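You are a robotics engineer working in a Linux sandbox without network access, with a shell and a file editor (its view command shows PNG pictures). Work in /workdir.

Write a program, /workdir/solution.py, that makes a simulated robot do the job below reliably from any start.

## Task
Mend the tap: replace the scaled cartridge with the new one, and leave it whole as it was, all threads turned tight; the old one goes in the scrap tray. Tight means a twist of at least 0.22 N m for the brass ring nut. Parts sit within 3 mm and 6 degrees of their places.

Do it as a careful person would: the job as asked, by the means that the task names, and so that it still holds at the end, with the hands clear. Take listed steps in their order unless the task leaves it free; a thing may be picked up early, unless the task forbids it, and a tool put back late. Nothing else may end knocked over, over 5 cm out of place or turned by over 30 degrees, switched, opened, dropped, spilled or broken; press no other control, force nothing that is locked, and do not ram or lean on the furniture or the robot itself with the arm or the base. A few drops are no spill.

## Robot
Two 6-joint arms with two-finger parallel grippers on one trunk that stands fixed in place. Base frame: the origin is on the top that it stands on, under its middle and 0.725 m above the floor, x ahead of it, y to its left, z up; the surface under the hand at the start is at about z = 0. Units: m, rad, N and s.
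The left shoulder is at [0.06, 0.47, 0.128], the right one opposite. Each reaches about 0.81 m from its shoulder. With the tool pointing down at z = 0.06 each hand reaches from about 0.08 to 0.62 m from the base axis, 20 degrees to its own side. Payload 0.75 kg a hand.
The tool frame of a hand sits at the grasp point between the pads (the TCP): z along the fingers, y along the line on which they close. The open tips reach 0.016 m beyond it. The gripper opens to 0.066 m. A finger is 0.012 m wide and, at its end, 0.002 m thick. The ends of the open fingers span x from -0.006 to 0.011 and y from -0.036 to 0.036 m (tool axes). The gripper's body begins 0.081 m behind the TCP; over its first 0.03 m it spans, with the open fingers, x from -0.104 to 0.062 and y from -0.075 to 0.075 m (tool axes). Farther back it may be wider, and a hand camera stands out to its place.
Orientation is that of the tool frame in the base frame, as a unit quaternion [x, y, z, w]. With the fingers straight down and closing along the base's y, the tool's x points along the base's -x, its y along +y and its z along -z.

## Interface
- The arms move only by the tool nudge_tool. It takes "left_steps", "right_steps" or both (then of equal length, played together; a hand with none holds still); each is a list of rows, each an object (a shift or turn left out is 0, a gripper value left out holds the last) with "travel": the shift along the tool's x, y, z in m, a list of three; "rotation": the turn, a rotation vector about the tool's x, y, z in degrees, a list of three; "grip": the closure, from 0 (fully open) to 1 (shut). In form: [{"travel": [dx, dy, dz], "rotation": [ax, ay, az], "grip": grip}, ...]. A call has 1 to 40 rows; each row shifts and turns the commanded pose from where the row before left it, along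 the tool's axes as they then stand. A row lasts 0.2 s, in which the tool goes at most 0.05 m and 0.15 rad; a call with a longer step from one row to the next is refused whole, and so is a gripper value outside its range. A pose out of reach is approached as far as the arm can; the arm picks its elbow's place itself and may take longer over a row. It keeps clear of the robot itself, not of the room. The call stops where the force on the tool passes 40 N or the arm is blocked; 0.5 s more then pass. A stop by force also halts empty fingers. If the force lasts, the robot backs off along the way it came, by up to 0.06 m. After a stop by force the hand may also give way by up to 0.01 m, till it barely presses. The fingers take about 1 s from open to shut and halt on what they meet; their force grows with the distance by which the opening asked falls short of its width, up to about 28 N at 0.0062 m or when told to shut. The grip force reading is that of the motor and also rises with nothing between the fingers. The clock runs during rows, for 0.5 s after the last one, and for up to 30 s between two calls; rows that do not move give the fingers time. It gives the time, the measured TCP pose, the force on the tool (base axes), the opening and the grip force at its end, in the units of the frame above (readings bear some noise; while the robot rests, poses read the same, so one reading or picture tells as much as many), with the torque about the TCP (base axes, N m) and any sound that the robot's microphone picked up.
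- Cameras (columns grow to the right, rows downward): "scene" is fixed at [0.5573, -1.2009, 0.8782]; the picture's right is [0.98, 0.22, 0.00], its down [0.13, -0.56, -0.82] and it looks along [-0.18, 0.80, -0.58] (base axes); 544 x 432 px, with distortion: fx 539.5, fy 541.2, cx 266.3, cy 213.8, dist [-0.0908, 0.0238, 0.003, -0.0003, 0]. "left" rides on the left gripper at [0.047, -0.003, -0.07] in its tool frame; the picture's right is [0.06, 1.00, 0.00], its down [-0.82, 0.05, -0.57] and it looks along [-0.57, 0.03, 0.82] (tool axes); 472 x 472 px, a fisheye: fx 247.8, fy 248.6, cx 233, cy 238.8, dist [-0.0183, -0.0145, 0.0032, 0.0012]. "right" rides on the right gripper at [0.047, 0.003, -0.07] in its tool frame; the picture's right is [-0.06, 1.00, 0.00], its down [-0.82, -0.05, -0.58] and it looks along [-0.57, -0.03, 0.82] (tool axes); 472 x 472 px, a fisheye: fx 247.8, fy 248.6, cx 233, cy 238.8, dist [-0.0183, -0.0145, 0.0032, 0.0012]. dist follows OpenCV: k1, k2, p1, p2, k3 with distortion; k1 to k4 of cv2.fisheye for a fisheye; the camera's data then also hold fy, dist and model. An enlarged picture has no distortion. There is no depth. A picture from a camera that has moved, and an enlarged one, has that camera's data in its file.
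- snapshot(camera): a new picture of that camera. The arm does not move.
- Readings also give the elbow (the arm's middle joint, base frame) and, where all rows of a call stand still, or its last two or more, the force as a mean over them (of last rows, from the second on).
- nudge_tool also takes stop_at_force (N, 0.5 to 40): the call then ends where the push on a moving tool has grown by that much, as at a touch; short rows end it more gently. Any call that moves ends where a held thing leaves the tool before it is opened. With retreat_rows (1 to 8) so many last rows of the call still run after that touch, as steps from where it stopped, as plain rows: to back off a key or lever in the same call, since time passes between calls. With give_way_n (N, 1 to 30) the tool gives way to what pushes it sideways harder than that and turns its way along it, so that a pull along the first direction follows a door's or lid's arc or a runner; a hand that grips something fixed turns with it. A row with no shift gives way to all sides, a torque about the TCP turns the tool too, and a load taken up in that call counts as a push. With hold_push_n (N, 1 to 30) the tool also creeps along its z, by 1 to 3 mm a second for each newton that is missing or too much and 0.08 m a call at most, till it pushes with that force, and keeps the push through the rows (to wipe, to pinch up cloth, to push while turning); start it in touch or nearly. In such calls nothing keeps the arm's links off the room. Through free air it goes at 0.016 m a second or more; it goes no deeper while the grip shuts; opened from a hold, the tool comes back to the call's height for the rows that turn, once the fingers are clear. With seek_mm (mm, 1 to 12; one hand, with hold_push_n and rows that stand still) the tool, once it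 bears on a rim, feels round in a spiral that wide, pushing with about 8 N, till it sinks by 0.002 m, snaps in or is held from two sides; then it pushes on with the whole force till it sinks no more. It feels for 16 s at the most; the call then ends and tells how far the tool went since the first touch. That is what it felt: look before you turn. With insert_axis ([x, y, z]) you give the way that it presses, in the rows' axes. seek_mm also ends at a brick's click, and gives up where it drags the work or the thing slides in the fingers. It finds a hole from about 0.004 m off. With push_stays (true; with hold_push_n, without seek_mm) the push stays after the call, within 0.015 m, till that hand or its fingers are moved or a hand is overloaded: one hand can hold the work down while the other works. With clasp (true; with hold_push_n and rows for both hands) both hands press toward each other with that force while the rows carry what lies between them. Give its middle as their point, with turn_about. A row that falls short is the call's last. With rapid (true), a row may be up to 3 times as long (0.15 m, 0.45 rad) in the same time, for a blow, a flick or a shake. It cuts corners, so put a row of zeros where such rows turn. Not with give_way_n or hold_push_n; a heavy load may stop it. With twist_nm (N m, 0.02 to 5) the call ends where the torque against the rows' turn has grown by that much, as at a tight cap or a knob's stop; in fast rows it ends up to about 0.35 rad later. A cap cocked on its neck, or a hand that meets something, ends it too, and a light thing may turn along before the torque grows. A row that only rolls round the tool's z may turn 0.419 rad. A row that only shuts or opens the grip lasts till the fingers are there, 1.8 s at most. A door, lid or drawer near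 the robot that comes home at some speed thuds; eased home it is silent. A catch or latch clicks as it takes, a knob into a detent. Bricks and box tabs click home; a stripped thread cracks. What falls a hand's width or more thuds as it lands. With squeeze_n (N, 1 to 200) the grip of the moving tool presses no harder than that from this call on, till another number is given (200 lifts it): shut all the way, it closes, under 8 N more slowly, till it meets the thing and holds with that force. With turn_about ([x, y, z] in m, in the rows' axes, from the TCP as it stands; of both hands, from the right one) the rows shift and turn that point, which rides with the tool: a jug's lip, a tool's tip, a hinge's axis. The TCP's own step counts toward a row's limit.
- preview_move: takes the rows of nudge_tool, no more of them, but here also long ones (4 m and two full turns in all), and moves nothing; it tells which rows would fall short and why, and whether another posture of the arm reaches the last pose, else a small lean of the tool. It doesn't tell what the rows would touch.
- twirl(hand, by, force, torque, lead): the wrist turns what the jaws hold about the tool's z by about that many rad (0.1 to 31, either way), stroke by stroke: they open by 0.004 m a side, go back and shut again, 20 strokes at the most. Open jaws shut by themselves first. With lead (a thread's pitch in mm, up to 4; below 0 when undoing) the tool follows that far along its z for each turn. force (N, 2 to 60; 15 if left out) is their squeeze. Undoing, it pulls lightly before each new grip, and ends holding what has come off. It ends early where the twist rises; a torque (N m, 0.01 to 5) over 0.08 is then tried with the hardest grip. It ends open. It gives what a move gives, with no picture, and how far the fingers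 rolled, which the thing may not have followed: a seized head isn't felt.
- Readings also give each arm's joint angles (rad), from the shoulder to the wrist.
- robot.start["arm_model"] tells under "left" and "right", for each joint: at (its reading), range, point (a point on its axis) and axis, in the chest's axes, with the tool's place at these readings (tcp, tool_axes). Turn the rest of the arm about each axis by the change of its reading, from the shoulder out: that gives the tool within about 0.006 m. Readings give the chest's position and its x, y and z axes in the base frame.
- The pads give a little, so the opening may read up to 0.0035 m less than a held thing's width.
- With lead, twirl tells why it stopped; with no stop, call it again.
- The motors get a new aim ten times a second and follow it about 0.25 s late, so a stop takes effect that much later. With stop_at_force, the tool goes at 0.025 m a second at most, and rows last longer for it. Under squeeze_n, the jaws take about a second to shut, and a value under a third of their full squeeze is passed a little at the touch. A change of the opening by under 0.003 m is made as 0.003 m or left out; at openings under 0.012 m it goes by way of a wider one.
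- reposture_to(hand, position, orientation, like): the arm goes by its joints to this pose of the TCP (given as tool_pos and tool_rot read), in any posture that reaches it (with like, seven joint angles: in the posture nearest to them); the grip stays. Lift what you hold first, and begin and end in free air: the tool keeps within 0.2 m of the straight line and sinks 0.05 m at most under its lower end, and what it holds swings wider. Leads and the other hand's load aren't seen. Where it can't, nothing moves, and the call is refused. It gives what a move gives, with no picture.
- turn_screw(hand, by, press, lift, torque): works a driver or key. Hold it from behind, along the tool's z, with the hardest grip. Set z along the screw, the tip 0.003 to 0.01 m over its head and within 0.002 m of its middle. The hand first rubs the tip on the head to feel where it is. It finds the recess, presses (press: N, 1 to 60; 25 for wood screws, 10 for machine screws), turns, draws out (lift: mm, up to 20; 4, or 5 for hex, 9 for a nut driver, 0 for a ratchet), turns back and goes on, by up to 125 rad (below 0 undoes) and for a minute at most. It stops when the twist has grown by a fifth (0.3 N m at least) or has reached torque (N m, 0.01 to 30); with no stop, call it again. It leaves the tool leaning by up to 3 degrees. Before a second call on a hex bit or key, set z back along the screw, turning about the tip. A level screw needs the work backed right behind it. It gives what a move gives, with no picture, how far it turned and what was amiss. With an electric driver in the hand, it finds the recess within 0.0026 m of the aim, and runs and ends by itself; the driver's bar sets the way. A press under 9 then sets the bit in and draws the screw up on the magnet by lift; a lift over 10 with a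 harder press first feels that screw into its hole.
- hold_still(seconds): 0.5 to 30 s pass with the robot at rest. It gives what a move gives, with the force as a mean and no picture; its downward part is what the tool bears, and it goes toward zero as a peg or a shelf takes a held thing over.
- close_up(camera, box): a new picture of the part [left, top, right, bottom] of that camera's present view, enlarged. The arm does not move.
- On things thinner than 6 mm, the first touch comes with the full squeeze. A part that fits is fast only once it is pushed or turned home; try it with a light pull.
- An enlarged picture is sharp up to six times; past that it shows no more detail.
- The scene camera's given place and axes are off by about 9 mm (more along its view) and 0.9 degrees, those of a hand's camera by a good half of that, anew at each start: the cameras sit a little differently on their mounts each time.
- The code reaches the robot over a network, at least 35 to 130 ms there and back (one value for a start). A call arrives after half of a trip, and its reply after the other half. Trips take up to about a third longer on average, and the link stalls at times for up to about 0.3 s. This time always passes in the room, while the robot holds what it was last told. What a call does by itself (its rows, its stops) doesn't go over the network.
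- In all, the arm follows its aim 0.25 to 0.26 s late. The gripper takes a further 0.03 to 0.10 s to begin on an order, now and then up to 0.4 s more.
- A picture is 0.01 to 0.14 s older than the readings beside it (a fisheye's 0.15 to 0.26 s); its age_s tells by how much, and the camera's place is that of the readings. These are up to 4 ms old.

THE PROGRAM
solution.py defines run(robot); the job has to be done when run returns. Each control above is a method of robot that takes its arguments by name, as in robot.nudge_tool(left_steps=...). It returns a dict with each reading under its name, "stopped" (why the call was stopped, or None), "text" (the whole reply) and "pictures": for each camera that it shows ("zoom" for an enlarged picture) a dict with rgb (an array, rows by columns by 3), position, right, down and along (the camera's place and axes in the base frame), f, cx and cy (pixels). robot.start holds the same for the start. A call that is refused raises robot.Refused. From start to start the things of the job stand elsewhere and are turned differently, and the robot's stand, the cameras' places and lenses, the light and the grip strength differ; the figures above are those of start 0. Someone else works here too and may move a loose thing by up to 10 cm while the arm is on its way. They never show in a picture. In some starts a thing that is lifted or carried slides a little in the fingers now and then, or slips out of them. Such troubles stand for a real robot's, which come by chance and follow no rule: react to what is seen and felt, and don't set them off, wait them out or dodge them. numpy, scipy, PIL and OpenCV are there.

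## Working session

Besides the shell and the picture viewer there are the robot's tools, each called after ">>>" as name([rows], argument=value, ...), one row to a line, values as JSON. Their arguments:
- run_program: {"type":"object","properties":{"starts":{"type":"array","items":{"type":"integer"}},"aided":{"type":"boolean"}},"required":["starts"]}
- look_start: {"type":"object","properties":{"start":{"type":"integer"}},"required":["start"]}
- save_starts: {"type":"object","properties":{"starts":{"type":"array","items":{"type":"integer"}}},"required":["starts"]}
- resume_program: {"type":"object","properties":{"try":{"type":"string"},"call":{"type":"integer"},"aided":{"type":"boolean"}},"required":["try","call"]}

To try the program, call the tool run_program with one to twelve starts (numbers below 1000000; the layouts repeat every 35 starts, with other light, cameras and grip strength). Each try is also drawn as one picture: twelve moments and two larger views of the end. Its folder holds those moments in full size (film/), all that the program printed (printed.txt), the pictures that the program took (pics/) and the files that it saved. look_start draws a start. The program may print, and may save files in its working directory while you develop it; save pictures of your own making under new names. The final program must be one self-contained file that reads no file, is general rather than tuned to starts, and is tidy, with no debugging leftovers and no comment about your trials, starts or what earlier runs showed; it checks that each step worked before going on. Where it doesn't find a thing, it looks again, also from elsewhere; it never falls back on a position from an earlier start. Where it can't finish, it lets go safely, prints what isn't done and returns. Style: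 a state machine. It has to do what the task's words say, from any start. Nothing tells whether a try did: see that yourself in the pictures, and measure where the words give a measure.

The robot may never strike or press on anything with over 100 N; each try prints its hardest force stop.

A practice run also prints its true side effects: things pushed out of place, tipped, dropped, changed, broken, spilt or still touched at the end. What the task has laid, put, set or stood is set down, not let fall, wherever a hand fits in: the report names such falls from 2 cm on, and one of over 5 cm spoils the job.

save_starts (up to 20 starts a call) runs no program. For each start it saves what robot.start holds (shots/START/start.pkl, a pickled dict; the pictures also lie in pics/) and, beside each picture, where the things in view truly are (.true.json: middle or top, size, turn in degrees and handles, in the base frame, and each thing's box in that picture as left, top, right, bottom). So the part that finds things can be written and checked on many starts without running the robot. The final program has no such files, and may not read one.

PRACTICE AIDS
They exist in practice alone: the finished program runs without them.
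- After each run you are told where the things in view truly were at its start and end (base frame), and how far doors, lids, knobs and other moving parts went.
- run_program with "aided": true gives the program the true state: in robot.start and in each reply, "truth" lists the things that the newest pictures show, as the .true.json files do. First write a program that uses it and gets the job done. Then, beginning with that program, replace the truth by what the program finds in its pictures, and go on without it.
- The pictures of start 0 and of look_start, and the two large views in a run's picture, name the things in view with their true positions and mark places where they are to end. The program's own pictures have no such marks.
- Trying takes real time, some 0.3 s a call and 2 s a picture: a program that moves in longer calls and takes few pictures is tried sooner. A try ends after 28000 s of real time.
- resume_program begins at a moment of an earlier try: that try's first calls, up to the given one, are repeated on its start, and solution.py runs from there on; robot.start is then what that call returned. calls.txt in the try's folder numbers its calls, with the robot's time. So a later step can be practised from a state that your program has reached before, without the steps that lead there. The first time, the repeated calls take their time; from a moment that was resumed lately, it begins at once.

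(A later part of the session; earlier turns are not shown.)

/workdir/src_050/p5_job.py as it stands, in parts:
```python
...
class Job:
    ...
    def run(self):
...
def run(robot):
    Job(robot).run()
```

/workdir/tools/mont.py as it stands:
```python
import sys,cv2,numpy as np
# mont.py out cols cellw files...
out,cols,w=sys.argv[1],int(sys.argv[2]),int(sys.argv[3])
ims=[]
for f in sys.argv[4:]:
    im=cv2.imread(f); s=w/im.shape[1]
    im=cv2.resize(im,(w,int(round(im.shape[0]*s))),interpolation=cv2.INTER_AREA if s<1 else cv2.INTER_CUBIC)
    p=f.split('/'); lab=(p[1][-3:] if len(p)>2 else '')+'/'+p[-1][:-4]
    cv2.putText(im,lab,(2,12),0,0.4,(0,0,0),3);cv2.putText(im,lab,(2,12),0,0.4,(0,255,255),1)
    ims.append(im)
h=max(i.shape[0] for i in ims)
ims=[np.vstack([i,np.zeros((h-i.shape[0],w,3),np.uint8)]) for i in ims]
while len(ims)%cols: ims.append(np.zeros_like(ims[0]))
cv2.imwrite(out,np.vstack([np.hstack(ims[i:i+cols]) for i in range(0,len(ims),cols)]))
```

>>> run_program(starts=[126,127,128,129,130,131,132,133,134,135,136,137])

```text
start 126: the program ran to its end; ended at 1191 s after 764 calls; force stops 0; side effects: none; picture: runs/050_start126/film.png
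truly, at the start (base frame, m): mixer tap body middle [0.301, -0.079, 0.06], turned -49.0 degrees; new cartridge middle [0.348, 0.114, 0.044], turned 84.0 degrees; chrome dome middle [0.325, -0.058, 0.109], turned -49.0 degrees; tap lever middle [0.305, -0.075, 0.133], turned -49.0 degrees; scrap tray top [0.2, 0.155, 0.016], turned -81.0 degrees; scrap tray middle [0.2, 0.155, 0.025], turned -81.0 degrees; plumbing board middle [0.292, -0.001, 0.006], turned -88.0 degrees; tap leaflet middle [0.584, -0.101, 0.133], turned -92.0 degrees
truly, at the end (base frame, m): mixer tap body middle [0.301, -0.079, 0.06], turned -49.0 degrees; new cartridge middle [0.325, -0.058, 0.105], turned 76.0 degrees; chrome dome middle [0.325, -0.058, 0.109], turned -48.0 degrees; tap lever middle [0.304, -0.076, 0.133], turned -48.0 degrees; scaled cartridge middle [0.2, 0.15, 0.048], turned -25.0 degrees; scrap tray top [0.2, 0.154, 0.016], turned -81.0 degrees; plumbing board middle [0.292, -0.001, 0.006], turned -88.0 degrees; tap leaflet middle [0.584, -0.101, 0.133], turned -92.0 degrees; scrap tray middle [0.2, 0.154, 0.025], turned -81.0 degrees
The tap is mended, and the scaled cartridge is in the scrap tray.

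start 127: the program ran to its end; ended at 1139 s after 760 calls; force stops 0; side effects: none; picture: runs/050_start127/film.png
truly, at the start (base frame, m): mixer tap body middle [0.336, -0.251, 0.06], turned -40.0 degrees; new cartridge middle [0.267, -0.088, 0.044], turned -106.0 degrees; chrome dome middle [0.357, -0.227, 0.109], turned -40.0 degrees; tap lever middle [0.339, -0.247, 0.133], turned -40.0 degrees; scrap tray top [0.119, -0.118, 0.016], turned -49.0 degrees; utility room door lever middle [0.416, 0.479, 0.296], turned to -0.0 degrees (shut 0.0, open 40.0); utility room door middle [0.613, 0.69, 0.274], turned to 88.0 degrees (shut 0.0, open 100.0); plumbing board middle [0.321, -0.273, 0.006], turned -49.0 degrees; scrap tray middle [0.119, -0.118, 0.025], turned -49.0 degrees
truly, at the end (base frame, m): mixer tap body middle [0.336, -0.251, 0.06], turned -40.0 degrees; chrome dome middle [0.356, -0.227, 0.109], turned -38.0 degrees; tap lever middle [0.339, -0.248, 0.133], turned -40.0 degrees; scaled cartridge middle [0.12, -0.119, 0.048], turned 2.0 degrees; scrap tray top [0.118, -0.118, 0.016], turned -49.0 degrees; utility room door lever middle [0.416, 0.479, 0.296], turned to -0.0 degrees (shut 0.0, open 40.0); plumbing board middle [0.321, -0.273, 0.006], turned -49.0 degrees; tap leaflet middle [0.499, -0.04, 0.133], turned -46.0 degrees; scrap tray middle [0.118, -0.118, 0.025], turned -49.0 degrees; utility room door middle [0.613, 0.69, 0.274], turned to 88.0 degrees (shut 0.0, open 100.0)
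truly, parts that move: utility room door lever turns from 0 (shut) to 40 (open) degrees: -0 at the start, -0 to -0 on the way, -0 at the end; utility room door turns from 0 (shut) to 100 (open) degrees: 88 at the start, 88 to 88 on the way, 88 at the end
The tap is mended, and the scaled cartridge is in the scrap tray.

start 128: the program ran to its end; ended at 1193 s after 787 calls; force stops 0; side effects: none; picture: runs/050_start128/film.png
truly, at the start (base frame, m): mixer tap body middle [0.307, -0.281, 0.06], turned -54.0 degrees; new cartridge middle [0.238, -0.174, 0.044], turned -42.0 degrees; chrome dome middle [0.332, -0.262, 0.109], turned -54.0 degrees; tap lever middle [0.31, -0.278, 0.133], turned -54.0 degrees; scrap tray top [0.122, -0.138, 0.016], turned -42.0 degrees; utility room door lever middle [0.416, 0.479, 0.296], turned to -0.0 degrees (shut 0.0, open 40.0); plumbing board middle [0.341, -0.268, 0.006], turned -42.0 degrees; utility room door middle [0.613, 0.69, 0.274], turned to 88.0 degrees (shut 0.0, open 100.0); scrap tray middle [0.122, -0.138, 0.025], turned -42.0 degrees
truly, at the end (base frame, m): mixer tap body middle [0.306, -0.281, 0.06], turned -55.0 degrees; chrome dome middle [0.331, -0.263, 0.109], turned -55.0 degrees; tap lever middle [0.31, -0.279, 0.133], turned -54.0 degrees; scaled cartridge middle [0.122, -0.139, 0.048], turned -17.0 degrees; scrap tray top [0.122, -0.138, 0.016], turned -42.0 degrees; utility room door lever middle [0.416, 0.479, 0.296], turned to -0.0 degrees (shut 0.0, open 40.0); plumbing board middle [0.341, -0.269, 0.006], turned -42.0 degrees; scrap tray middle [0.122, -0.138, 0.025], turned -42.0 degrees; utility room door middle [0.613, 0.69, 0.274], turned to 88.0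 degrees (shut 0.0, open 100.0); tap leaflet middle [0.476, 0.022, 0.133], turned -44.0 degrees
truly, parts that move: utility room door lever turns from 0 (shut) to 40 (open) degrees: -0 at the start, -0 to -0 on the way, -0 at the end; utility room door turns from 0 (shut) to 100 (open) degrees: 88 at the start, 88 to 88 on the way, 88 at the end
The tap is mended, and the scaled cartridge is in the scrap tray.

start 129: the program ran to its end; ended at 1160 s after 785 calls; force stops 0; side effects: none; picture: runs/050_start129/film.png
truly, at the start (base frame, m): mixer tap body middle [0.349, -0.302, 0.06], turned 14.0 degrees; new cartridge middle [0.25, -0.167, 0.044], turned -31.0 degrees; chrome dome middle [0.342, -0.271, 0.109], turned 14.0 degrees; tap lever middle [0.348, -0.298, 0.133], turned 14.0 degrees; scrap tray top [0.112, -0.115, 0.016], turned -44.0 degrees; utility room door lever middle [0.416, 0.479, 0.296], turned to -0.0 degrees (shut 0.0, open 40.0); plumbing board middle [0.327, -0.253, 0.006], turned -44.0 degrees; utility room door middle [0.613, 0.69, 0.274], turned to 88.0 degrees (shut 0.0, open 100.0); tap leaflet middle [0.566, -0.094, 0.133], turned -48.0 degrees
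truly, at the end (base frame, m): mixer tap body middle [0.349, -0.302, 0.06], turned 14.0 degrees; new cartridge middle [0.341, -0.272, 0.105], turned -54.0 degrees; chrome dome middle [0.342, -0.271, 0.109], turned 11.0 degrees; tap lever middle [0.348, -0.298, 0.133], turned 14.0 degrees; scaled cartridge middle [0.113, -0.114, 0.048], turned 60.0 degrees; scrap tray top [0.112, -0.115, 0.016], turned -44.0 degrees; utility room door lever middle [0.416, 0.479, 0.296], turned to -0.0 degrees (shut 0.0, open 40.0); plumbing board middle [0.327, -0.253, 0.006], turned -44.0 degrees; utility room door middle [0.613, 0.69, 0.274], turned to 88.0 degrees (shut 0.0, open 100.0); scrap tray middle [0.112, -0.115, 0.025], turned -44.0 degrees; tap leaflet middle [0.566, -0.094, 0.133], turned -48.0 degrees
truly, parts that move: utility room door lever turns from 0 (shut) to 40 (open) degrees: -0 at the start, -0 to -0 on the way, -0 at the end; utility room door turns from 0 (shut) to 100 (open) degrees: 88 at the start, 88 to 88 on the way, 88 at the end
The tap is mended, and the scaled cartridge is in the scrap tray.

start 130: the program ran to its end; ended at 1176 s after 743 calls; force stops 0; side effects: none; picture: runs/050_start130/film.png
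truly, at the start (base frame, m): mixer tap body middle [0.274, -0.17, 0.06], turned -73.0 degrees; new cartridge middle [0.346, 0.054, 0.044], turned -7.0 degrees; chrome dome middle [0.304, -0.16, 0.109], turned -73.0 degrees; tap lever middle [0.278, -0.168, 0.133], turned -73.0 degrees; scrap tray top [0.196, 0.035, 0.016], turned 91.0 degrees; plumbing board middle [0.302, -0.072, 0.006], turned -90.0 degrees
truly, at the end (base frame, m): mixer tap body middle [0.274, -0.17, 0.06], turned -73.0 degrees; new cartridge middle [0.304, -0.161, 0.105], turned -18.0 degrees; chrome dome middle [0.304, -0.161, 0.109], turned -75.0 degrees; tap lever middle [0.278, -0.169, 0.133], turned -72.0 degrees; scaled cartridge middle [0.196, 0.032, 0.048], turned -49.0 degrees; scrap tray top [0.196, 0.035, 0.016], turned 91.0 degrees; plumbing board middle [0.302, -0.072, 0.006], turned -90.0 degrees; scrap tray middle [0.196, 0.035, 0.025], turned 91.0 degrees; tap leaflet middle [0.595, -0.023, 0.133], turned -88.0 degrees
The tap is mended, and the scaled cartridge is in the scrap tray.

start 131: the program ran to its end; ended at 1281 s after 838 calls; force stops 0; side effects: none; picture: runs/050_start131/film.png
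truly, at the start (base frame, m): mixer tap body middle [0.359, -0.338, 0.06], turned -46.0 degrees; new cartridge middle [0.266, -0.192, 0.044], turned -51.0 degrees; chrome dome middle [0.381, -0.316, 0.109], turned -46.0 degrees; tap lever middle [0.362, -0.335, 0.133], turned -46.0 degrees; scrap tray top [0.11, -0.103, 0.016], turned -45.0 degrees; utility room door lever middle [0.416, 0.479, 0.296], turned to -0.0 degrees (shut 0.0, open 40.0); plumbing board middle [0.322, -0.246, 0.006], turned -45.0 degrees; utility room door middle [0.613, 0.69, 0.274], turned to 88.0 degrees (shut 0.0, open 100.0)
truly, at the end (base frame, m): mixer tap body middle [0.358, -0.339, 0.06], turned -46.0 degrees; new cartridge middle [0.381, -0.316, 0.105], turned -80.0 degrees; chrome dome middle [0.381, -0.316, 0.109], turned -48.0 degrees; tap lever middle [0.361, -0.335, 0.133], turned -46.0 degrees; scaled cartridge middle [0.109, -0.104, 0.048], turned 8.0 degrees; scrap tray top [0.11, -0.103, 0.016], turned -45.0 degrees; utility room door lever middle [0.416, 0.479, 0.296], turned to -0.0 degrees (shut 0.0, open 40.0); plumbing board middle [0.322, -0.246, 0.006], turned -45.0 degrees; utility room door middle [0.613, 0.69, 0.274], turned to 88.0 degrees (shut 0.0, open 100.0); tap leaflet middle [0.526, -0.039, 0.133], turned -46.0 degrees; scrap tray middle [0.11, -0.103, 0.025], turned -45.0 degrees
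truly, parts that move: utility room door lever turns from 0 (shut) to 40 (open) degrees: -0 at the start, -0 to -0 on the way, -0 at the end; utility room door turns from 0 (shut) to 100 (open) degrees: 88 at the start, 88 to 88 on the way, 88 at the end
The tap is mended, and the scaled cartridge is in the scrap tray.

start 132: the program ran to its end; ended at 1190 s after 800 calls; force stops 0; side effects: none; picture: runs/050_start132/film.png
truly, at the start (base frame, m): mixer tap body middle [0.191, -0.034, 0.06], turned -93.0 degrees; new cartridge middle [0.318, 0.092, 0.044], turned 128.0 degrees; chrome dome middle [0.222, -0.036, 0.109], turned -93.0 degrees; tap lever middle [0.195, -0.034, 0.133], turned -93.0 degrees; scrap tray top [0.182, 0.169, 0.016], turned -117.0 degrees; plumbing board middle [0.281, -0.013, 0.006], turned -85.0 degrees; scrap tray middle [0.182, 0.169, 0.025], turned -117.0 degrees; tap leaflet middle [0.579, -0.078, 0.133], turned -90.0 degrees
truly, at the end (base frame, m): mixer tap body middle [0.191, -0.035, 0.06], turned -93.0 degrees; new cartridge middle [0.222, -0.036, 0.105], turned 129.0 degrees; chrome dome middle [0.222, -0.036, 0.109], turned -95.0 degrees; tap lever middle [0.195, -0.035, 0.133], turned -93.0 degrees; scaled cartridge middle [0.187, 0.164, 0.048], turned -91.0 degrees; scrap tray top [0.182, 0.168, 0.016], turned -117.0 degrees; plumbing board middle [0.281, -0.013, 0.006], turned -85.0 degrees; scrap tray middle [0.182, 0.168, 0.025], turned -117.0 degrees; tap leaflet middle [0.579, -0.078, 0.133], turned -90.0 degrees
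The tap is mended, and the scaled cartridge is in the scrap tray.

start 133: the program ran to its end; ended at 1167 s after 790 calls; force stops 0; side effects: none; picture: runs/050_start133/film.png
truly, at the start (base frame, m): mixer tap body middle [0.324, -0.064, 0.06], turned -87.0 degrees; new cartridge middle [0.369, 0.103, 0.044], turned -36.0 degrees; chrome dome middle [0.356, -0.063, 0.109], turned -87.0 degrees; tap lever middle [0.329, -0.064, 0.133], turned -87.0 degrees; scrap tray top [0.216, 0.134, 0.016], turned -68.0 degrees; scrap tray middle [0.216, 0.134, 0.025], turned -68.0 degrees; plumbing board middle [0.294, -0.075, 0.006], turned -84.0 degrees; tap leaflet middle [0.595, -0.043, 0.133], turned -91.0 degrees
truly, at the end (base frame, m): mixer tap body middle [0.324, -0.065, 0.06], turned -87.0 degrees; new cartridge middle [0.356, -0.064, 0.105], turned -65.0 degrees; chrome dome middle [0.356, -0.063, 0.109], turned -83.0 degrees; tap lever middle [0.329, -0.065, 0.133], turned -87.0 degrees; scaled cartridge middle [0.216, 0.13, 0.048], turned -71.0 degrees; scrap tray top [0.216, 0.133, 0.016], turned -68.0 degrees; plumbing board middle [0.294, -0.075, 0.006], turned -84.0 degrees; tap leaflet middle [0.595, -0.043, 0.133], turned -91.0 degrees; scrap tray middle [0.216, 0.133, 0.025], turned -68.0 degrees
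The tap is mended, and the scaled cartridge is in the scrap tray.

start 134: the program ran to its end; ended at 1114 s after 750 calls; force stops 0; side effects: none; picture: runs/050_start134/film.png
truly, at the start (base frame, m): mixer tap body middle [0.272, -0.204, 0.06], turned -43.0 degrees; new cartridge middle [0.356, -0.01, 0.044], turned 38.0 degrees; chrome dome middle [0.293, -0.181, 0.109], turned -43.0 degrees; tap lever middle [0.275, -0.201, 0.133], turned -43.0 degrees; scrap tray top [0.256, 0.073, 0.016], turned -89.0 degrees; plumbing board middle [0.312, -0.175, 0.006], turned -89.0 degrees; tap leaflet middle [0.6, -0.167, 0.133], turned -90.0 degrees
truly, at the end (base frame, m): mixer tap body middle [0.272, -0.204, 0.06], turned -43.0 degrees; new cartridge middle [0.293, -0.181, 0.105], turned 32.0 degrees; chrome dome middle [0.293, -0.181, 0.109], turned -52.0 degrees; tap lever middle [0.275, -0.201, 0.133], turned -43.0 degrees; scaled cartridge middle [0.257, 0.073, 0.048], turned -26.0 degrees; scrap tray top [0.256, 0.073, 0.016], turned -89.0 degrees; plumbing board middle [0.312, -0.175, 0.006], turned -89.0 degrees; tap leaflet middle [0.6, -0.167, 0.133], turned -90.0 degrees; scrap tray middle [0.256, 0.073, 0.025], turned -89.0 degrees
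The tap is mended, and the scaled cartridge is in the scrap tray.

start 135: the program ran to its end; ended at 1311 s after 831 calls; force stops 0; side effects: none; picture: runs/050_start135/film.png
truly, at the start (base frame, m): mixer tap body middle [0.356, -0.297, 0.06], turned -23.0 degrees; new cartridge middle [0.278, -0.084, 0.044], turned 122.0 degrees; chrome dome middle [0.368, -0.268, 0.109], turned -23.0 degrees; tap lever middle [0.358, -0.293, 0.133], turned -23.0 degrees; scrap tray top [0.142, -0.124, 0.016], turned -48.0 degrees; utility room door lever middle [0.416, 0.479, 0.296], turned to -0.0 degrees (shut 0.0, open 40.0); utility room door middle [0.613, 0.69, 0.274], turned to 88.0 degrees (shut 0.0, open 100.0); plumbing board middle [0.346, -0.276, 0.006], turned -48.0 degrees; scrap tray middle [0.142, -0.124, 0.025], turned -48.0 degrees
truly, at the end (base frame, m): mixer tap body middle [0.355, -0.297, 0.06], turned -23.0 degrees; new cartridge middle [0.367, -0.268, 0.105], turned 93.0 degrees; chrome dome middle [0.367, -0.268, 0.109], turned -28.0 degrees; tap lever middle [0.358, -0.293, 0.133], turned -21.0 degrees; scaled cartridge middle [0.142, -0.123, 0.048], turned 19.0 degrees; scrap tray top [0.142, -0.123, 0.016], turned -48.0 degrees; utility room door lever middle [0.416, 0.479, 0.296], turned to -0.0 degrees (shut 0.0, open 40.0); plumbing board middle [0.346, -0.277, 0.006], turned -48.0 degrees; utility room door middle [0.613, 0.69, 0.274], turned to 88.0 degrees (shut 0.0, open 100.0); scrap tray middle [0.142, -0.123, 0.025], turned -48.0 degrees; tap leaflet middle [0.567, -0.093, 0.133], turned -46.0 degrees
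truly, parts that move: utility room door lever turns from 0 (shut) to 40 (open) degrees: -0 at the start, -0 to -0 on the way, -0 at the end; utility room door turns from 0 (shut) to 100 (open) degrees: 88 at the start, 88 to 88 on the way, 88 at the end
The tap is mended, and the scaled cartridge is in the scrap tray.

start 136: the program ran to its end; ended at 1215 s after 811 calls; force stops 0; side effects: none; picture: runs/050_start136/film.png
truly, at the start (base frame, m): mixer tap body middle [0.337, -0.326, 0.06], turned -14.0 degrees; new cartridge middle [0.305, -0.133, 0.044], turned -150.0 degrees; chrome dome middle [0.344, -0.295, 0.109], turned -14.0 degrees; tap lever middle [0.338, -0.321, 0.133], turned -14.0 degrees; scrap tray top [0.13, -0.13, 0.016], turned -45.0 degrees; utility room door lever middle [0.416, 0.479, 0.296], turned to -0.0 degrees (shut 0.0, open 40.0); plumbing board middle [0.343, -0.27, 0.006], turned -45.0 degrees; utility room door middle [0.613, 0.69, 0.274], turned to 88.0 degrees (shut 0.0, open 100.0); scrap tray middle [0.13, -0.13, 0.025], turned -45.0 degrees
truly, at the end (base frame, m): mixer tap body middle [0.336, -0.326, 0.06], turned -14.0 degrees; new cartridge middle [0.344, -0.295, 0.105], turned -173.0 degrees; chrome dome middle [0.344, -0.295, 0.109], turned -13.0 degrees; tap lever middle [0.338, -0.321, 0.133], turned -13.0 degrees; scaled cartridge middle [0.131, -0.13, 0.048], turned 33.0 degrees; scrap tray top [0.129, -0.131, 0.016], turned -45.0 degrees; utility room door lever middle [0.416, 0.479, 0.296], turned to -0.0 degrees (shut 0.0, open 40.0); plumbing board middle [0.342, -0.271, 0.006], turned -45.0 degrees; utility room door middle [0.613, 0.69, 0.274], turned to 88.0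 degrees (shut 0.0, open 100.0); scrap tray middle [0.129, -0.131, 0.025], turned -45.0 degrees; tap leaflet middle [0.511, -0.033, 0.133], turned -47.0 degrees
truly, parts that move: utility room door lever turns from 0 (shut) to 40 (open) degrees: -0 at the start, -0 to -0 on the way, -0 at the end; utility room door turns from 0 (shut) to 100 (open) degrees: 88 at the start, 88 to 88 on the way, 88 at the end
The tap is mended, and the scaled cartridge is in the scrap tray.

start 137: the program ran to its end; ended at 1189 s after 786 calls; force stops 0; side effects: none; picture: runs/050_start137/film.png
truly, at the start (base frame, m): mixer tap body middle [0.266, -0.139, 0.06], turned -72.0 degrees; new cartridge middle [0.376, 0.112, 0.044], turned -120.0 degrees; chrome dome middle [0.296, -0.13, 0.109], turned -72.0 degrees; tap lever middle [0.27, -0.138, 0.133], turned -72.0 degrees; scrap tray top [0.217, 0.059, 0.016], turned -175.0 degrees; scrap tray middle [0.217, 0.059, 0.025], turned -175.0 degrees; plumbing board middle [0.306, -0.07, 0.006], turned -89.0 degrees; tap leaflet middle [0.595, -0.084, 0.133], turned -92.0 degrees
truly, at the end (base frame, m): mixer tap body middle [0.265, -0.14, 0.06], turned -72.0 degrees; new cartridge middle [0.296, -0.13, 0.105], turned -128.0 degrees; chrome dome middle [0.296, -0.13, 0.109], turned -77.0 degrees; tap lever middle [0.27, -0.139, 0.133], turned -72.0 degrees; scaled cartridge middle [0.218, 0.052, 0.048], turned -53.0 degrees; scrap tray top [0.217, 0.058, 0.016], turned -175.0 degrees; plumbing board middle [0.306, -0.071, 0.006], turned -89.0 degrees; scrap tray middle [0.217, 0.058, 0.025], turned -175.0 degrees; tap leaflet middle [0.595, -0.084, 0.133], turned -92.0 degrees
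The tap is mended, and the scaled cartridge is in the scrap tray.
```

```bash
cd /workdir; python - <<'E'
import glob,cv2,numpy as np
rows=[]
for s in range(126,138):
    fs=sorted(glob.glob(f'runs/050_start{s}/pics/*.png'),key=lambda f:int(f.split('/')[-1].split('_')[0]))
    n=[int(f.split('/')[-1].split('_')[0]) for f in fs]
    k=next(i for i in range(18,len(n)) if n[i+1]-n[i]>22)
    print(s,len(fs),'before first grasp',k,'after',len(fs)-k,'wide at',[i for i,f in enumerate(fs[k:]) if 'right' in f])
E
```

```text
126 74 before first grasp 23 after 51 wide at [12, 17]
127 76 before first grasp 25 after 51 wide at [12, 17]
128 81 before first grasp 23 after 58 wide at [12, 17, 25, 27]
129 84 before first grasp 23 after 61 wide at [12, 17, 34, 37, 41]
130 74 before first grasp 23 after 51 wide at [12, 17]
131 97 before first grasp 30 after 67 wide at [10, 12, 14, 17, 22, 48, 51, 56]
132 74 before first grasp 23 after 51 wide at [12, 17]
133 74 before first grasp 23 after 51 wide at [12, 17]
134 74 before first grasp 23 after 51 wide at [12, 17]
135 90 before first grasp 23 after 67 wide at [12, 17, 43, 48, 55]
136 86 before first grasp 26 after 60 wide at [12, 17, 25, 28, 31]
137 74 before first grasp 23 after 51 wide at [12, 17]
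```

```bash
cd /workdir && python - <<'E'
import glob,subprocess
def pics(s): return sorted(glob.glob(f'runs/050_start{s}/pics/*.png'),key=lambda f:int(f.split('/')[-1].split('_')[0]))
L=[]
for s,k,a in ((128,23,22),(129,23,32),(131,30,6),(131,30,46),(135,23,37),(135,23,49),(136,26,22)):
    L+=pics(s)[k+a:k+a+12]
L+=pics(127)[25+18:25+30]
subprocess.run(['python','tools/mont.py','pics/u050.png','12','130']+L)
E
```

```text
(no output)
```

View /workdir/pics/u050.png

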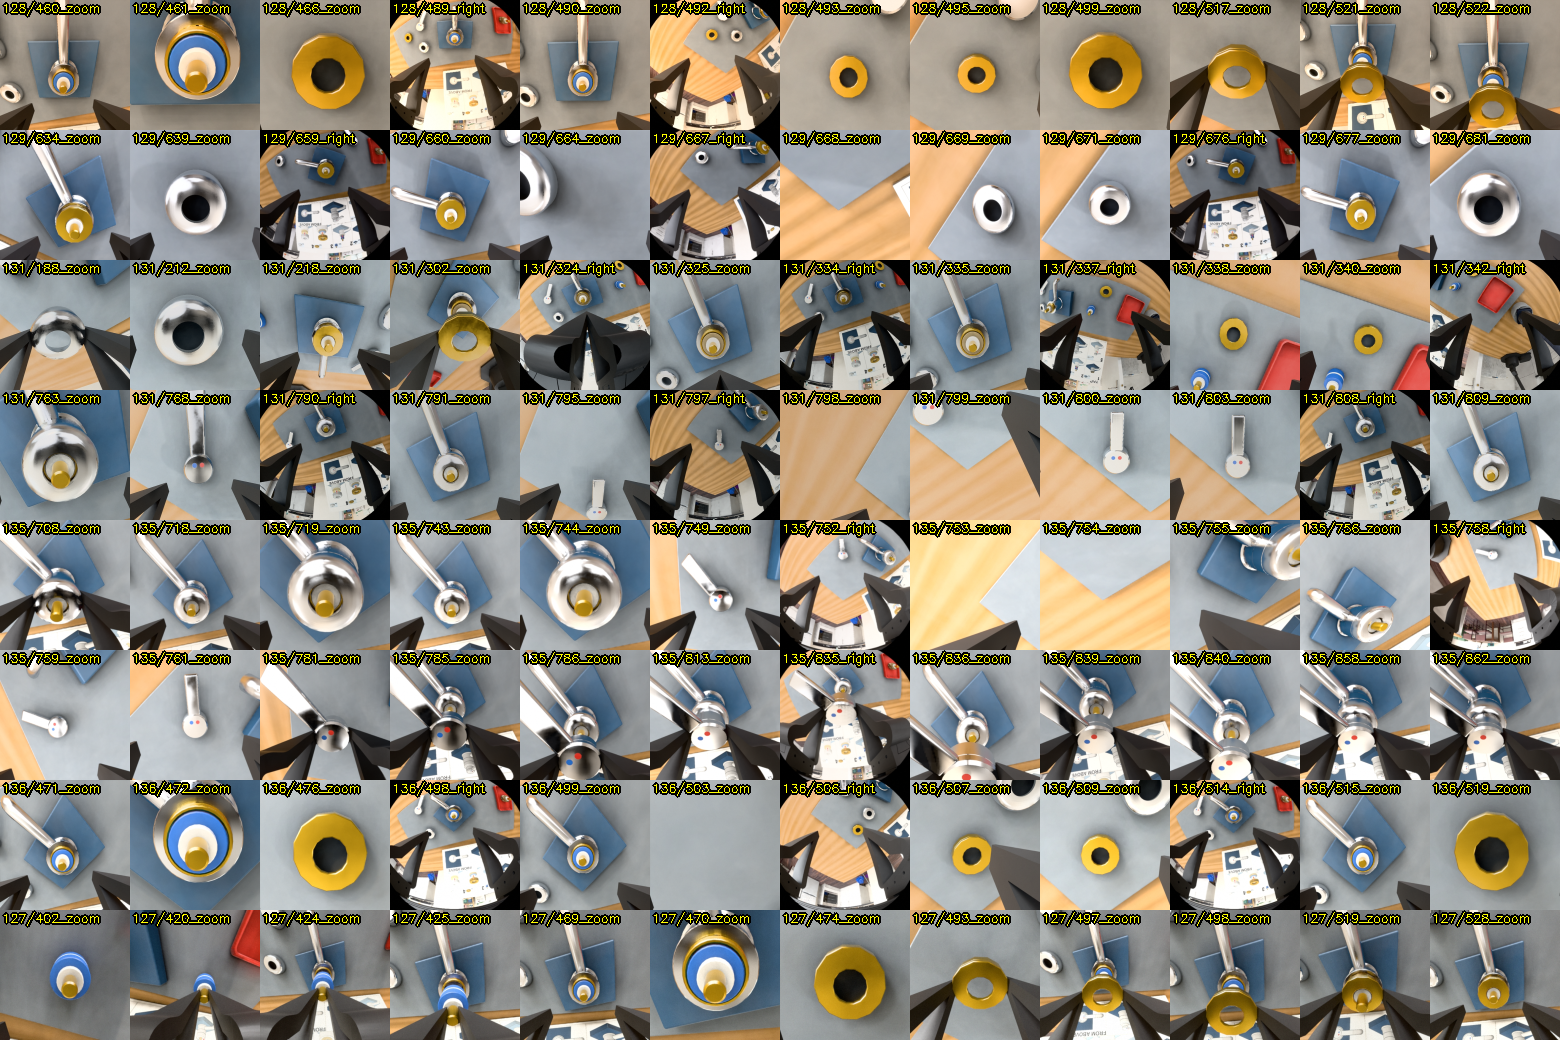

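```bash
cd /workdir
md5sum solution.py
```

```text
4782c9cf5f68ef82cae2ab1428da5eaa  solution.py
```

>>> run_program(starts=[138,139,140,141,142,143,144,145,146,147,148,149])

```text
start 138: the program ran to its end; ended at 1191 s after 786 calls; force stops 0; side effects: none; picture: runs/051_start138/film.png
truly, at the start (base frame, m): mixer tap body middle [0.364, -0.348, 0.06], turned -66.0 degrees; new cartridge middle [0.304, -0.085, 0.044], turned 74.0 degrees; chrome dome middle [0.393, -0.335, 0.109], turned -66.0 degrees; tap lever middle [0.368, -0.346, 0.133], turned -66.0 degrees; scrap tray top [0.122, -0.113, 0.016], turned -44.0 degrees; utility room door lever middle [0.416, 0.479, 0.296], turned to -0.0 degrees (shut 0.0, open 40.0); plumbing board middle [0.335, -0.252, 0.006], turned -44.0 degrees; utility room door middle [0.613, 0.69, 0.274], turned to 88.0 degrees (shut 0.0, open 100.0); scrap tray middle [0.122, -0.113, 0.025], turned -44.0 degrees; tap leaflet middle [0.533, -0.071, 0.133], turned -45.0 degrees
truly, at the end (base frame, m): mixer tap body middle [0.363, -0.348, 0.06], turned -66.0 degrees; new cartridge middle [0.392, -0.335, 0.105], turned 51.0 degrees; chrome dome middle [0.392, -0.335, 0.109], turned -66.0 degrees; tap lever middle [0.367, -0.346, 0.133], turned -66.0 degrees; scaled cartridge middle [0.124, -0.112, 0.048], turned -6.0 degrees; scrap tray top [0.121, -0.113, 0.016], turned -44.0 degrees; utility room door lever middle [0.416, 0.479, 0.296], turned to -0.0 degrees (shut 0.0, open 40.0); plumbing board middle [0.335, -0.252, 0.006], turned -44.0 degrees; utility room door middle [0.613, 0.69, 0.274], turned to 88.0 degrees (shut 0.0, open 100.0); tap leaflet middle [0.533, -0.071,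 0.133], turned -45.0 degrees; scrap tray middle [0.121, -0.113, 0.025], turned -44.0 degrees
truly, parts that move: utility room door lever turns from 0 (shut) to 40 (open) degrees: -0 at the start, -0 to -0 on the way, -0 at the end; utility room door turns from 0 (shut) to 100 (open) degrees: 88 at the start, 88 to 88 on the way, 88 at the end
The tap is mended, and the scaled cartridge is in the scrap tray.

start 139: the program ran to its end; ended at 1451 s after 976 calls; force stops 0; side effects: none; picture: runs/051_start139/film.png
truly, at the start (base frame, m): mixer tap body middle [0.261, -0.147, 0.06], turned -116.0 degrees; new cartridge middle [0.354, 0.043, 0.044], turned -168.0 degrees; chrome dome middle [0.289, -0.161, 0.109], turned -116.0 degrees; tap lever middle [0.265, -0.149, 0.133], turned -116.0 degrees; scrap tray top [0.236, 0.108, 0.016], turned -20.0 degrees; plumbing board middle [0.302, -0.053, 0.006], turned -87.0 degrees; tap leaflet middle [0.597, -0.028, 0.133], turned -92.0 degrees
truly, at the end (base frame, m): mixer tap body middle [0.26, -0.148, 0.06], turned -116.0 degrees; new cartridge middle [0.288, -0.162, 0.105], turned -176.0 degrees; chrome dome middle [0.289, -0.162, 0.109], turned -123.0 degrees; tap lever middle [0.264, -0.15, 0.133], turned -116.0 degrees; scaled cartridge middle [0.241, 0.102, 0.048], turned -114.0 degrees; scrap tray top [0.236, 0.107, 0.016], turned -20.0 degrees; plumbing board middle [0.302, -0.053, 0.006], turned -87.0 degrees; scrap tray middle [0.236, 0.107, 0.025], turned -20.0 degrees; tap leaflet middle [0.597, -0.028, 0.133], turned -92.0 degrees
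The tap is mended, and the scaled cartridge is in the scrap tray.

start 140: the program ran to its end; ended at 1263 s after 797 calls; force stops 0; side effects: none; picture: runs/051_start140/film.png
truly, at the start (base frame, m): mixer tap body middle [0.397, -0.315, 0.06], turned -90.0 degrees; new cartridge middle [0.294, -0.113, 0.044], turned 10.0 degrees; chrome dome middle [0.429, -0.316, 0.109], turned -90.0 degrees; tap lever middle [0.402, -0.315, 0.133], turned -90.0 degrees; scrap tray top [0.122, -0.102, 0.016], turned -46.0 degrees; utility room door lever middle [0.416, 0.479, 0.296], turned to -0.0 degrees (shut 0.0, open 40.0); utility room door middle [0.613, 0.69, 0.274], turned to 88.0 degrees (shut 0.0, open 100.0); plumbing board middle [0.331, -0.248, 0.006], turned -46.0 degrees; scrap tray middle [0.122, -0.102, 0.025], turned -46.0 degrees
truly, at the end (base frame, m): mixer tap body middle [0.397, -0.316, 0.06], turned -90.0 degrees; new cartridge middle [0.428, -0.316, 0.105], turned -49.0 degrees; chrome dome middle [0.428, -0.316, 0.109], turned -88.0 degrees; tap lever middle [0.401, -0.316, 0.133], turned -90.0 degrees; scaled cartridge middle [0.122, -0.101, 0.048], turned -32.0 degrees; scrap tray top [0.122, -0.102, 0.016], turned -46.0 degrees; utility room door lever middle [0.416, 0.479, 0.296], turned to -0.0 degrees (shut 0.0, open 40.0); plumbing board middle [0.331, -0.248, 0.006], turned -46.0 degrees; utility room door middle [0.613, 0.69, 0.274], turned to 88.0 degrees (shut 0.0, open 100.0); tap leaflet middle [0.541, -0.052, 0.133], turned -45.0 degrees; scrap tray middle [0.122, -0.102, 0.025], turned -46.0 degrees
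truly, parts that move: utility room door lever turns from 0 (shut) to 40 (open) degrees: -0 at the start, -0 to -0 on the way, -0 at the end; utility room door turns from 0 (shut) to 100 (open) degrees: 88 at the start, 88 to 88 on the way, 88 at the end
The tap is mended, and the scaled cartridge is in the scrap tray.

start 141: the program ran to its end; ended at 1221 s after 778 calls; force stops 0; side effects: none; picture: runs/051_start141/film.png
truly, at the start (base frame, m): mixer tap body middle [0.293, -0.267, 0.06], turned -36.0 degrees; new cartridge middle [0.23, -0.156, 0.044], turned 83.0 degrees; chrome dome middle [0.311, -0.241, 0.109], turned -36.0 degrees; tap lever middle [0.295, -0.263, 0.133], turned -36.0 degrees; scrap tray top [0.092, -0.119, 0.016], turned -45.0 degrees; utility room door lever middle [0.416, 0.479, 0.296], turned to -0.0 degrees (shut 0.0, open 40.0); utility room door middle [0.613, 0.69, 0.274], turned to 88.0 degrees (shut 0.0, open 100.0); plumbing board middle [0.306, -0.259, 0.006], turned -45.0 degrees; scrap tray middle [0.092, -0.119, 0.025], turned -45.0 degrees
truly, at the end (base frame, m): mixer tap body middle [0.292, -0.267, 0.06], turned -36.0 degrees; chrome dome middle [0.311, -0.242, 0.109], turned -34.0 degrees; tap lever middle [0.295, -0.263, 0.133], turned -36.0 degrees; scaled cartridge middle [0.093, -0.121, 0.048], turned 5.0 degrees; scrap tray top [0.092, -0.119, 0.016], turned -45.0 degrees; utility room door lever middle [0.416, 0.479, 0.296], turned to -0.0 degrees (shut 0.0, open 40.0); plumbing board middle [0.305, -0.259, 0.006], turned -45.0 degrees; scrap tray middle [0.092, -0.119, 0.025], turned -45.0 degrees; utility room door middle [0.613, 0.69, 0.274], turned to 88.0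 degrees (shut 0.0, open 100.0); tap leaflet middle [0.462, -0.026, 0.133], turned -47.0 degrees
truly, parts that move: utility room door lever turns from 0 (shut) to 40 (open) degrees: -0 at the start, -0 to -0 on the way, -0 at the end; utility room door turns from 0 (shut) to 100 (open) degrees: 88 at the start, 88 to 88 on the way, 88 at the end
The tap is mended, and the scaled cartridge is in the scrap tray.

start 142: the program ran to its end; ended at 1160 s after 756 calls; force stops 0; side effects: none; picture: runs/051_start142/film.png
truly, at the start (base frame, m): mixer tap body middle [0.255, -0.222, 0.06], turned -92.0 degrees; new cartridge middle [0.365, 0.022, 0.044], turned -145.0 degrees; chrome dome middle [0.286, -0.223, 0.109], turned -92.0 degrees; tap lever middle [0.259, -0.222, 0.133], turned -92.0 degrees; scrap tray top [0.238, 0.063, 0.016], turned -87.0 degrees; plumbing board middle [0.301, -0.184, 0.006], turned -87.0 degrees
truly, at the end (base frame, m): mixer tap body middle [0.254, -0.222, 0.06], turned -92.0 degrees; new cartridge middle [0.286, -0.223, 0.105], turned -156.0 degrees; chrome dome middle [0.286, -0.223, 0.109], turned -90.0 degrees; tap lever middle [0.259, -0.222, 0.133], turned -92.0 degrees; scaled cartridge middle [0.239, 0.062, 0.048], turned -71.0 degrees; scrap tray top [0.238, 0.063, 0.016], turned -87.0 degrees; plumbing board middle [0.3, -0.184, 0.006], turned -87.0 degrees; tap leaflet middle [0.587, -0.138, 0.133], turned -89.0 degrees; scrap tray middle [0.238, 0.063, 0.025], turned -87.0 degrees
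The tap is mended, and the scaled cartridge is in the scrap tray.

start 143: the program ran to its end; ended at 1095 s after 744 calls; force stops 0; side effects: none; picture: runs/051_start143/film.png
truly, at the start (base frame, m): mixer tap body middle [0.333, -0.292, 0.06], turned -31.0 degrees; new cartridge middle [0.239, -0.12, 0.044], turned 62.0 degrees; chrome dome middle [0.349, -0.265, 0.109], turned -31.0 degrees; tap lever middle [0.335, -0.288, 0.133], turned -31.0 degrees; scrap tray top [0.127, -0.18, 0.016], turned -40.0 degrees; utility room door lever middle [0.416, 0.479, 0.296], turned to -0.0 degrees (shut 0.0, open 40.0); plumbing board middle [0.351, -0.303, 0.006], turned -40.0 degrees; utility room door middle [0.613, 0.69, 0.274], turned to 88.0 degrees (shut 0.0, open 100.0); scrap tray middle [0.127, -0.18, 0.025], turned -40.0 degrees
truly, at the end (base frame, m): mixer tap body middle [0.332, -0.293, 0.06], turned -31.0 degrees; chrome dome middle [0.349, -0.266, 0.109], turned -39.0 degrees; tap lever middle [0.335, -0.289, 0.133], turned -31.0 degrees; scaled cartridge middle [0.127, -0.182, 0.048], turned 16.0 degrees; scrap tray top [0.127, -0.181, 0.016], turned -40.0 degrees; utility room door lever middle [0.416, 0.479, 0.296], turned to -0.0 degrees (shut 0.0, open 40.0); plumbing board middle [0.35, -0.303, 0.006], turned -40.0 degrees; scrap tray middle [0.127, -0.181, 0.025], turned -40.0 degrees; utility room door middle [0.613, 0.69, 0.274], turned to 88.0 degrees (shut 0.0, open 100.0); tap leaflet middle [0.534, -0.048, 0.133], turned -44.0 degrees
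truly, parts that move: utility room door lever turns from 0 (shut) to 40 (open) degrees: -0 at the start, -0 to -0 on the way, -0 at the end; utility room door turns from 0 (shut) to 100 (open) degrees: 88 at the start, 88 to 88 on the way, 88 at the end
The tap is mended, and the scaled cartridge is in the scrap tray.

start 144: the program ran to its end; ended at 1301 s after 847 calls; force stops 0; side effects: none; picture: runs/051_start144/film.png
truly, at the start (base frame, m): mixer tap body middle [0.243, -0.137, 0.06], turned -91.0 degrees; new cartridge middle [0.28, 0.03, 0.044], turned 42.0 degrees; chrome dome middle [0.275, -0.138, 0.109], turned -91.0 degrees; tap lever middle [0.248, -0.137, 0.133], turned -91.0 degrees; scrap tray top [0.19, 0.126, 0.016], turned -178.0 degrees; scrap tray middle [0.19, 0.126, 0.025], turned -178.0 degrees; plumbing board middle [0.276, -0.053, 0.006], turned -89.0 degrees; tap leaflet middle [0.55, -0.12, 0.133], turned -90.0 degrees
truly, at the end (base frame, m): mixer tap body middle [0.242, -0.138, 0.06], turned -91.0 degrees; new cartridge middle [0.274, -0.139, 0.105], turned 33.0 degrees; chrome dome middle [0.274, -0.139, 0.109], turned -90.0 degrees; tap lever middle [0.247, -0.139, 0.133], turned -89.0 degrees; scaled cartridge middle [0.191, 0.123, 0.048], turned -69.0 degrees; scrap tray top [0.19, 0.125, 0.016], turned -178.0 degrees; plumbing board middle [0.275, -0.054, 0.006], turned -89.0 degrees; tap leaflet middle [0.55, -0.12, 0.133], turned -90.0 degrees; scrap tray middle [0.19, 0.125, 0.025], turned -178.0 degrees
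The tap is mended, and the scaled cartridge is in the scrap tray.

start 145: the program ran to its end; ended at 1212 s after 815 calls; force stops 0; side effects: none; picture: runs/051_start145/film.png
truly, at the start (base frame, m): mixer tap body middle [0.286, -0.053, 0.06], turned -124.0 degrees; new cartridge middle [0.351, 0.123, 0.044], turned 178.0 degrees; chrome dome middle [0.312, -0.071, 0.109], turned -124.0 degrees; tap lever middle [0.29, -0.056, 0.133], turned -124.0 degrees; scrap tray top [0.233, 0.157, 0.016], turned -109.0 degrees; scrap tray middle [0.233, 0.157, 0.025], turned -109.0 degrees; plumbing board middle [0.308, -0.004, 0.006], turned -89.0 degrees; tap leaflet middle [0.6, 0.04, 0.133], turned -89.0 degrees
truly, at the end (base frame, m): mixer tap body middle [0.285, -0.054, 0.06], turned -124.0 degrees; new cartridge middle [0.312, -0.072, 0.105], turned 170.0 degrees; chrome dome middle [0.312, -0.072, 0.109], turned -127.0 degrees; tap lever middle [0.289, -0.057, 0.133], turned -123.0 degrees; scaled cartridge middle [0.232, 0.148, 0.048], turned -109.0 degrees; scrap tray top [0.233, 0.157, 0.016], turned -109.0 degrees; plumbing board middle [0.308, -0.005, 0.006], turned -89.0 degrees; scrap tray middle [0.233, 0.157, 0.025], turned -109.0 degrees; tap leaflet middle [0.6, 0.04, 0.133], turned -89.0 degrees
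The tap is mended, and the scaled cartridge is in the scrap tray.

start 146: the program ran to its end; ended at 1154 s after 753 calls; force stops 0; side effects: none; picture: runs/051_start146/film.png
truly, at the start (base frame, m): mixer tap body middle [0.301, -0.2, 0.06], turned -86.0 degrees; new cartridge middle [0.353, -0.03, 0.044], turned 20.0 degrees; chrome dome middle [0.332, -0.197, 0.109], turned -86.0 degrees; tap lever middle [0.305, -0.199, 0.133], turned -86.0 degrees; scrap tray top [0.229, 0.07, 0.016], turned -86.0 degrees; plumbing board middle [0.297, -0.176, 0.006], turned -86.0 degrees; tap leaflet middle [0.587, -0.159, 0.133], turned -91.0 degrees
truly, at the end (base frame, m): mixer tap body middle [0.3, -0.2, 0.06], turned -86.0 degrees; new cartridge middle [0.332, -0.198, 0.105], turned 8.0 degrees; chrome dome middle [0.332, -0.198, 0.109], turned -89.0 degrees; tap lever middle [0.305, -0.201, 0.133], turned -84.0 degrees; scaled cartridge middle [0.229, 0.067, 0.048], turned -56.0 degrees; scrap tray top [0.229, 0.07, 0.016], turned -86.0 degrees; plumbing board middle [0.297, -0.176, 0.006], turned -86.0 degrees; tap leaflet middle [0.587, -0.159, 0.133], turned -91.0 degrees; scrap tray middle [0.229, 0.07, 0.025], turned -86.0 degrees
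The tap is mended, and the scaled cartridge is in the scrap tray.

start 147: the program ran to its end; ended at 1131 s after 741 calls; force stops 0; side effects: none; picture: runs/051_start147/film.png
truly, at the start (base frame, m): mixer tap body middle [0.349, -0.387, 0.06], turned -17.0 degrees; new cartridge middle [0.247, -0.1, 0.044], turned 133.0 degrees; chrome dome middle [0.358, -0.356, 0.109], turned -17.0 degrees; tap lever middle [0.35, -0.382, 0.133], turned -17.0 degrees; scrap tray top [0.122, -0.164, 0.016], turned -39.0 degrees; utility room door lever middle [0.416, 0.479, 0.296], turned to -0.0 degrees (shut 0.0, open 40.0); plumbing board middle [0.347, -0.284, 0.006], turned -39.0 degrees; utility room door middle [0.613, 0.69, 0.274], turned to 88.0 degrees (shut 0.0, open 100.0); scrap tray middle [0.122, -0.164, 0.025], turned -39.0 degrees
truly, at the end (base frame, m): mixer tap body middle [0.348, -0.387, 0.06], turned -17.0 degrees; new cartridge middle [0.358, -0.356, 0.105], turned 91.0 degrees; chrome dome middle [0.358, -0.356, 0.109], turned -25.0 degrees; tap lever middle [0.35, -0.382, 0.133], turned -17.0 degrees; scaled cartridge middle [0.121, -0.165, 0.048], turned 44.0 degrees; scrap tray top [0.122, -0.163, 0.016], turned -40.0 degrees; utility room door lever middle [0.416, 0.479, 0.296], turned to -0.0 degrees (shut 0.0, open 40.0); plumbing board middle [0.346, -0.284, 0.006], turned -39.0 degrees; utility room door middle [0.613, 0.69, 0.274], turned to 88.0 degrees (shut 0.0, open 100.0); scrap tray middle [0.122, -0.163, 0.025], turned -40.0 degrees
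truly, parts that move: utility room door lever turns from 0 (shut) to 40 (open) degrees: -0 at the start, -0 to -0 on the way, -0 at the end; utility room door turns from 0 (shut) to 100 (open) degrees: 88 at the start, 88 to 88 on the way, 88 at the end
The tap is mended, and the scaled cartridge is in the scrap tray.

start 148: the program ran to its end; ended at 1171 s after 778 calls; force stops 0; side effects: none; picture: runs/051_start148/film.png
truly, at the start (base frame, m): mixer tap body middle [0.323, -0.103, 0.06], turned -108.0 degrees; new cartridge middle [0.346, 0.07, 0.044], turned -173.0 degrees; chrome dome middle [0.353, -0.112, 0.109], turned -108.0 degrees; tap lever middle [0.327, -0.104, 0.133], turned -108.0 degrees; scrap tray top [0.215, 0.108, 0.016], turned -91.0 degrees; plumbing board middle [0.309, -0.079, 0.006], turned -88.0 degrees; scrap tray middle [0.215, 0.108, 0.025], turned -91.0 degrees; tap leaflet middle [0.587, -0.065, 0.133], turned -90.0 degrees
truly, at the end (base frame, m): mixer tap body middle [0.323, -0.103, 0.06], turned -108.0 degrees; new cartridge middle [0.353, -0.113, 0.105], turned 175.0 degrees; chrome dome middle [0.353, -0.113, 0.109], turned -112.0 degrees; tap lever middle [0.327, -0.105, 0.133], turned -107.0 degrees; scaled cartridge middle [0.216, 0.105, 0.048], turned -86.0 degrees; scrap tray top [0.215, 0.107, 0.016], turned -91.0 degrees; plumbing board middle [0.309, -0.079, 0.006], turned -88.0 degrees; tap leaflet middle [0.587, -0.065, 0.133], turned -90.0 degrees; scrap tray middle [0.215, 0.107, 0.025], turned -91.0 degrees
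The tap is mended, and the scaled cartridge is in the scrap tray.

start 149: the program ran to its end; ended at 1178 s after 767 calls; force stops 0; side effects: none; picture: runs/051_start149/film.png
truly, at the start (base frame, m): mixer tap body middle [0.253, -0.25, 0.06], turned -103.0 degrees; new cartridge middle [0.297, -0.114, 0.044], turned -52.0 degrees; chrome dome middle [0.284, -0.257, 0.109], turned -103.0 degrees; tap lever middle [0.258, -0.251, 0.133], turned -103.0 degrees; scrap tray top [0.261, 0.066, 0.016], turned -88.0 degrees; plumbing board middle [0.32, -0.182, 0.006], turned -88.0 degrees; tap leaflet middle [0.595, -0.15, 0.133], turned -90.0 degrees
truly, at the end (base frame, m): mixer tap body middle [0.253, -0.25, 0.06], turned -103.0 degrees; new cartridge middle [0.283, -0.257, 0.105], turned -65.0 degrees; chrome dome middle [0.283, -0.257, 0.109], turned -98.0 degrees; tap lever middle [0.257, -0.252, 0.133], turned -101.0 degrees; scaled cartridge middle [0.262, 0.066, 0.048], turned -77.0 degrees; scrap tray top [0.261, 0.066, 0.016], turned -88.0 degrees; plumbing board middle [0.32, -0.182, 0.006], turned -88.0 degrees; tap leaflet middle [0.595, -0.15, 0.133], turned -90.0 degrees; scrap tray middle [0.261, 0.066, 0.025], turned -88.0 degrees
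The tap is mended, and the scaled cartridge is in the scrap tray.
```

```bash
cd /workdir; cmp solution.py final_050.py; python - <<'E'
import glob,subprocess
L=[]; seat=[]
for s in range(138,150):
    fs=sorted(glob.glob(f'runs/051_start{s}/pics/*.png'),key=lambda f:int(f.split('/')[-1].split('_')[0]))
    n=[int(f.split('/')[-1].split('_')[0]) for f in fs]
    k=next(i for i in range(18,len(n)) if n[i+1]-n[i]>22)
    w=[i for i,f in enumerate(fs[k:]) if 'right' in f]
    print(s,k,len(fs)-k,w)
    if len(fs)-k!=51:
        a=max(next((i for i in w if i not in(12,17)),12)-4,0); m=24 if len(fs)-k>62 else 12
        r=fs[k+a:k+a+m]; L+=r+[r[-1]]*(m-len(r))
    if s in(141,143): seat+=fs[k+22:k+24]+fs[-29:-27]
subprocess.run(['python','tools/mont.py','pics/u051.png','12','120']+L+seat)
E
```

```text
138 29 57 [12, 17, 19, 22]
139 23 168 [12, 14, 23, 28, 33, 37, 42, 47, 52, 57, 61, 66, 71, 76, 81, 85, 90, 95, 100, 104, 109, 114, 119, 123, 125, 129, 134]
140 30 58 [12, 17, 19, 23]
141 23 62 [12, 17, 43, 46, 51]
142 23 51 [12, 17]
143 26 51 [12, 17]
144 23 66 [12, 17, 26, 28, 34, 36]
145 23 58 [12, 17, 43, 47]
146 24 51 [12, 17]
147 23 51 [12, 17]
148 23 51 [12, 17]
149 24 51 [12, 17]
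```

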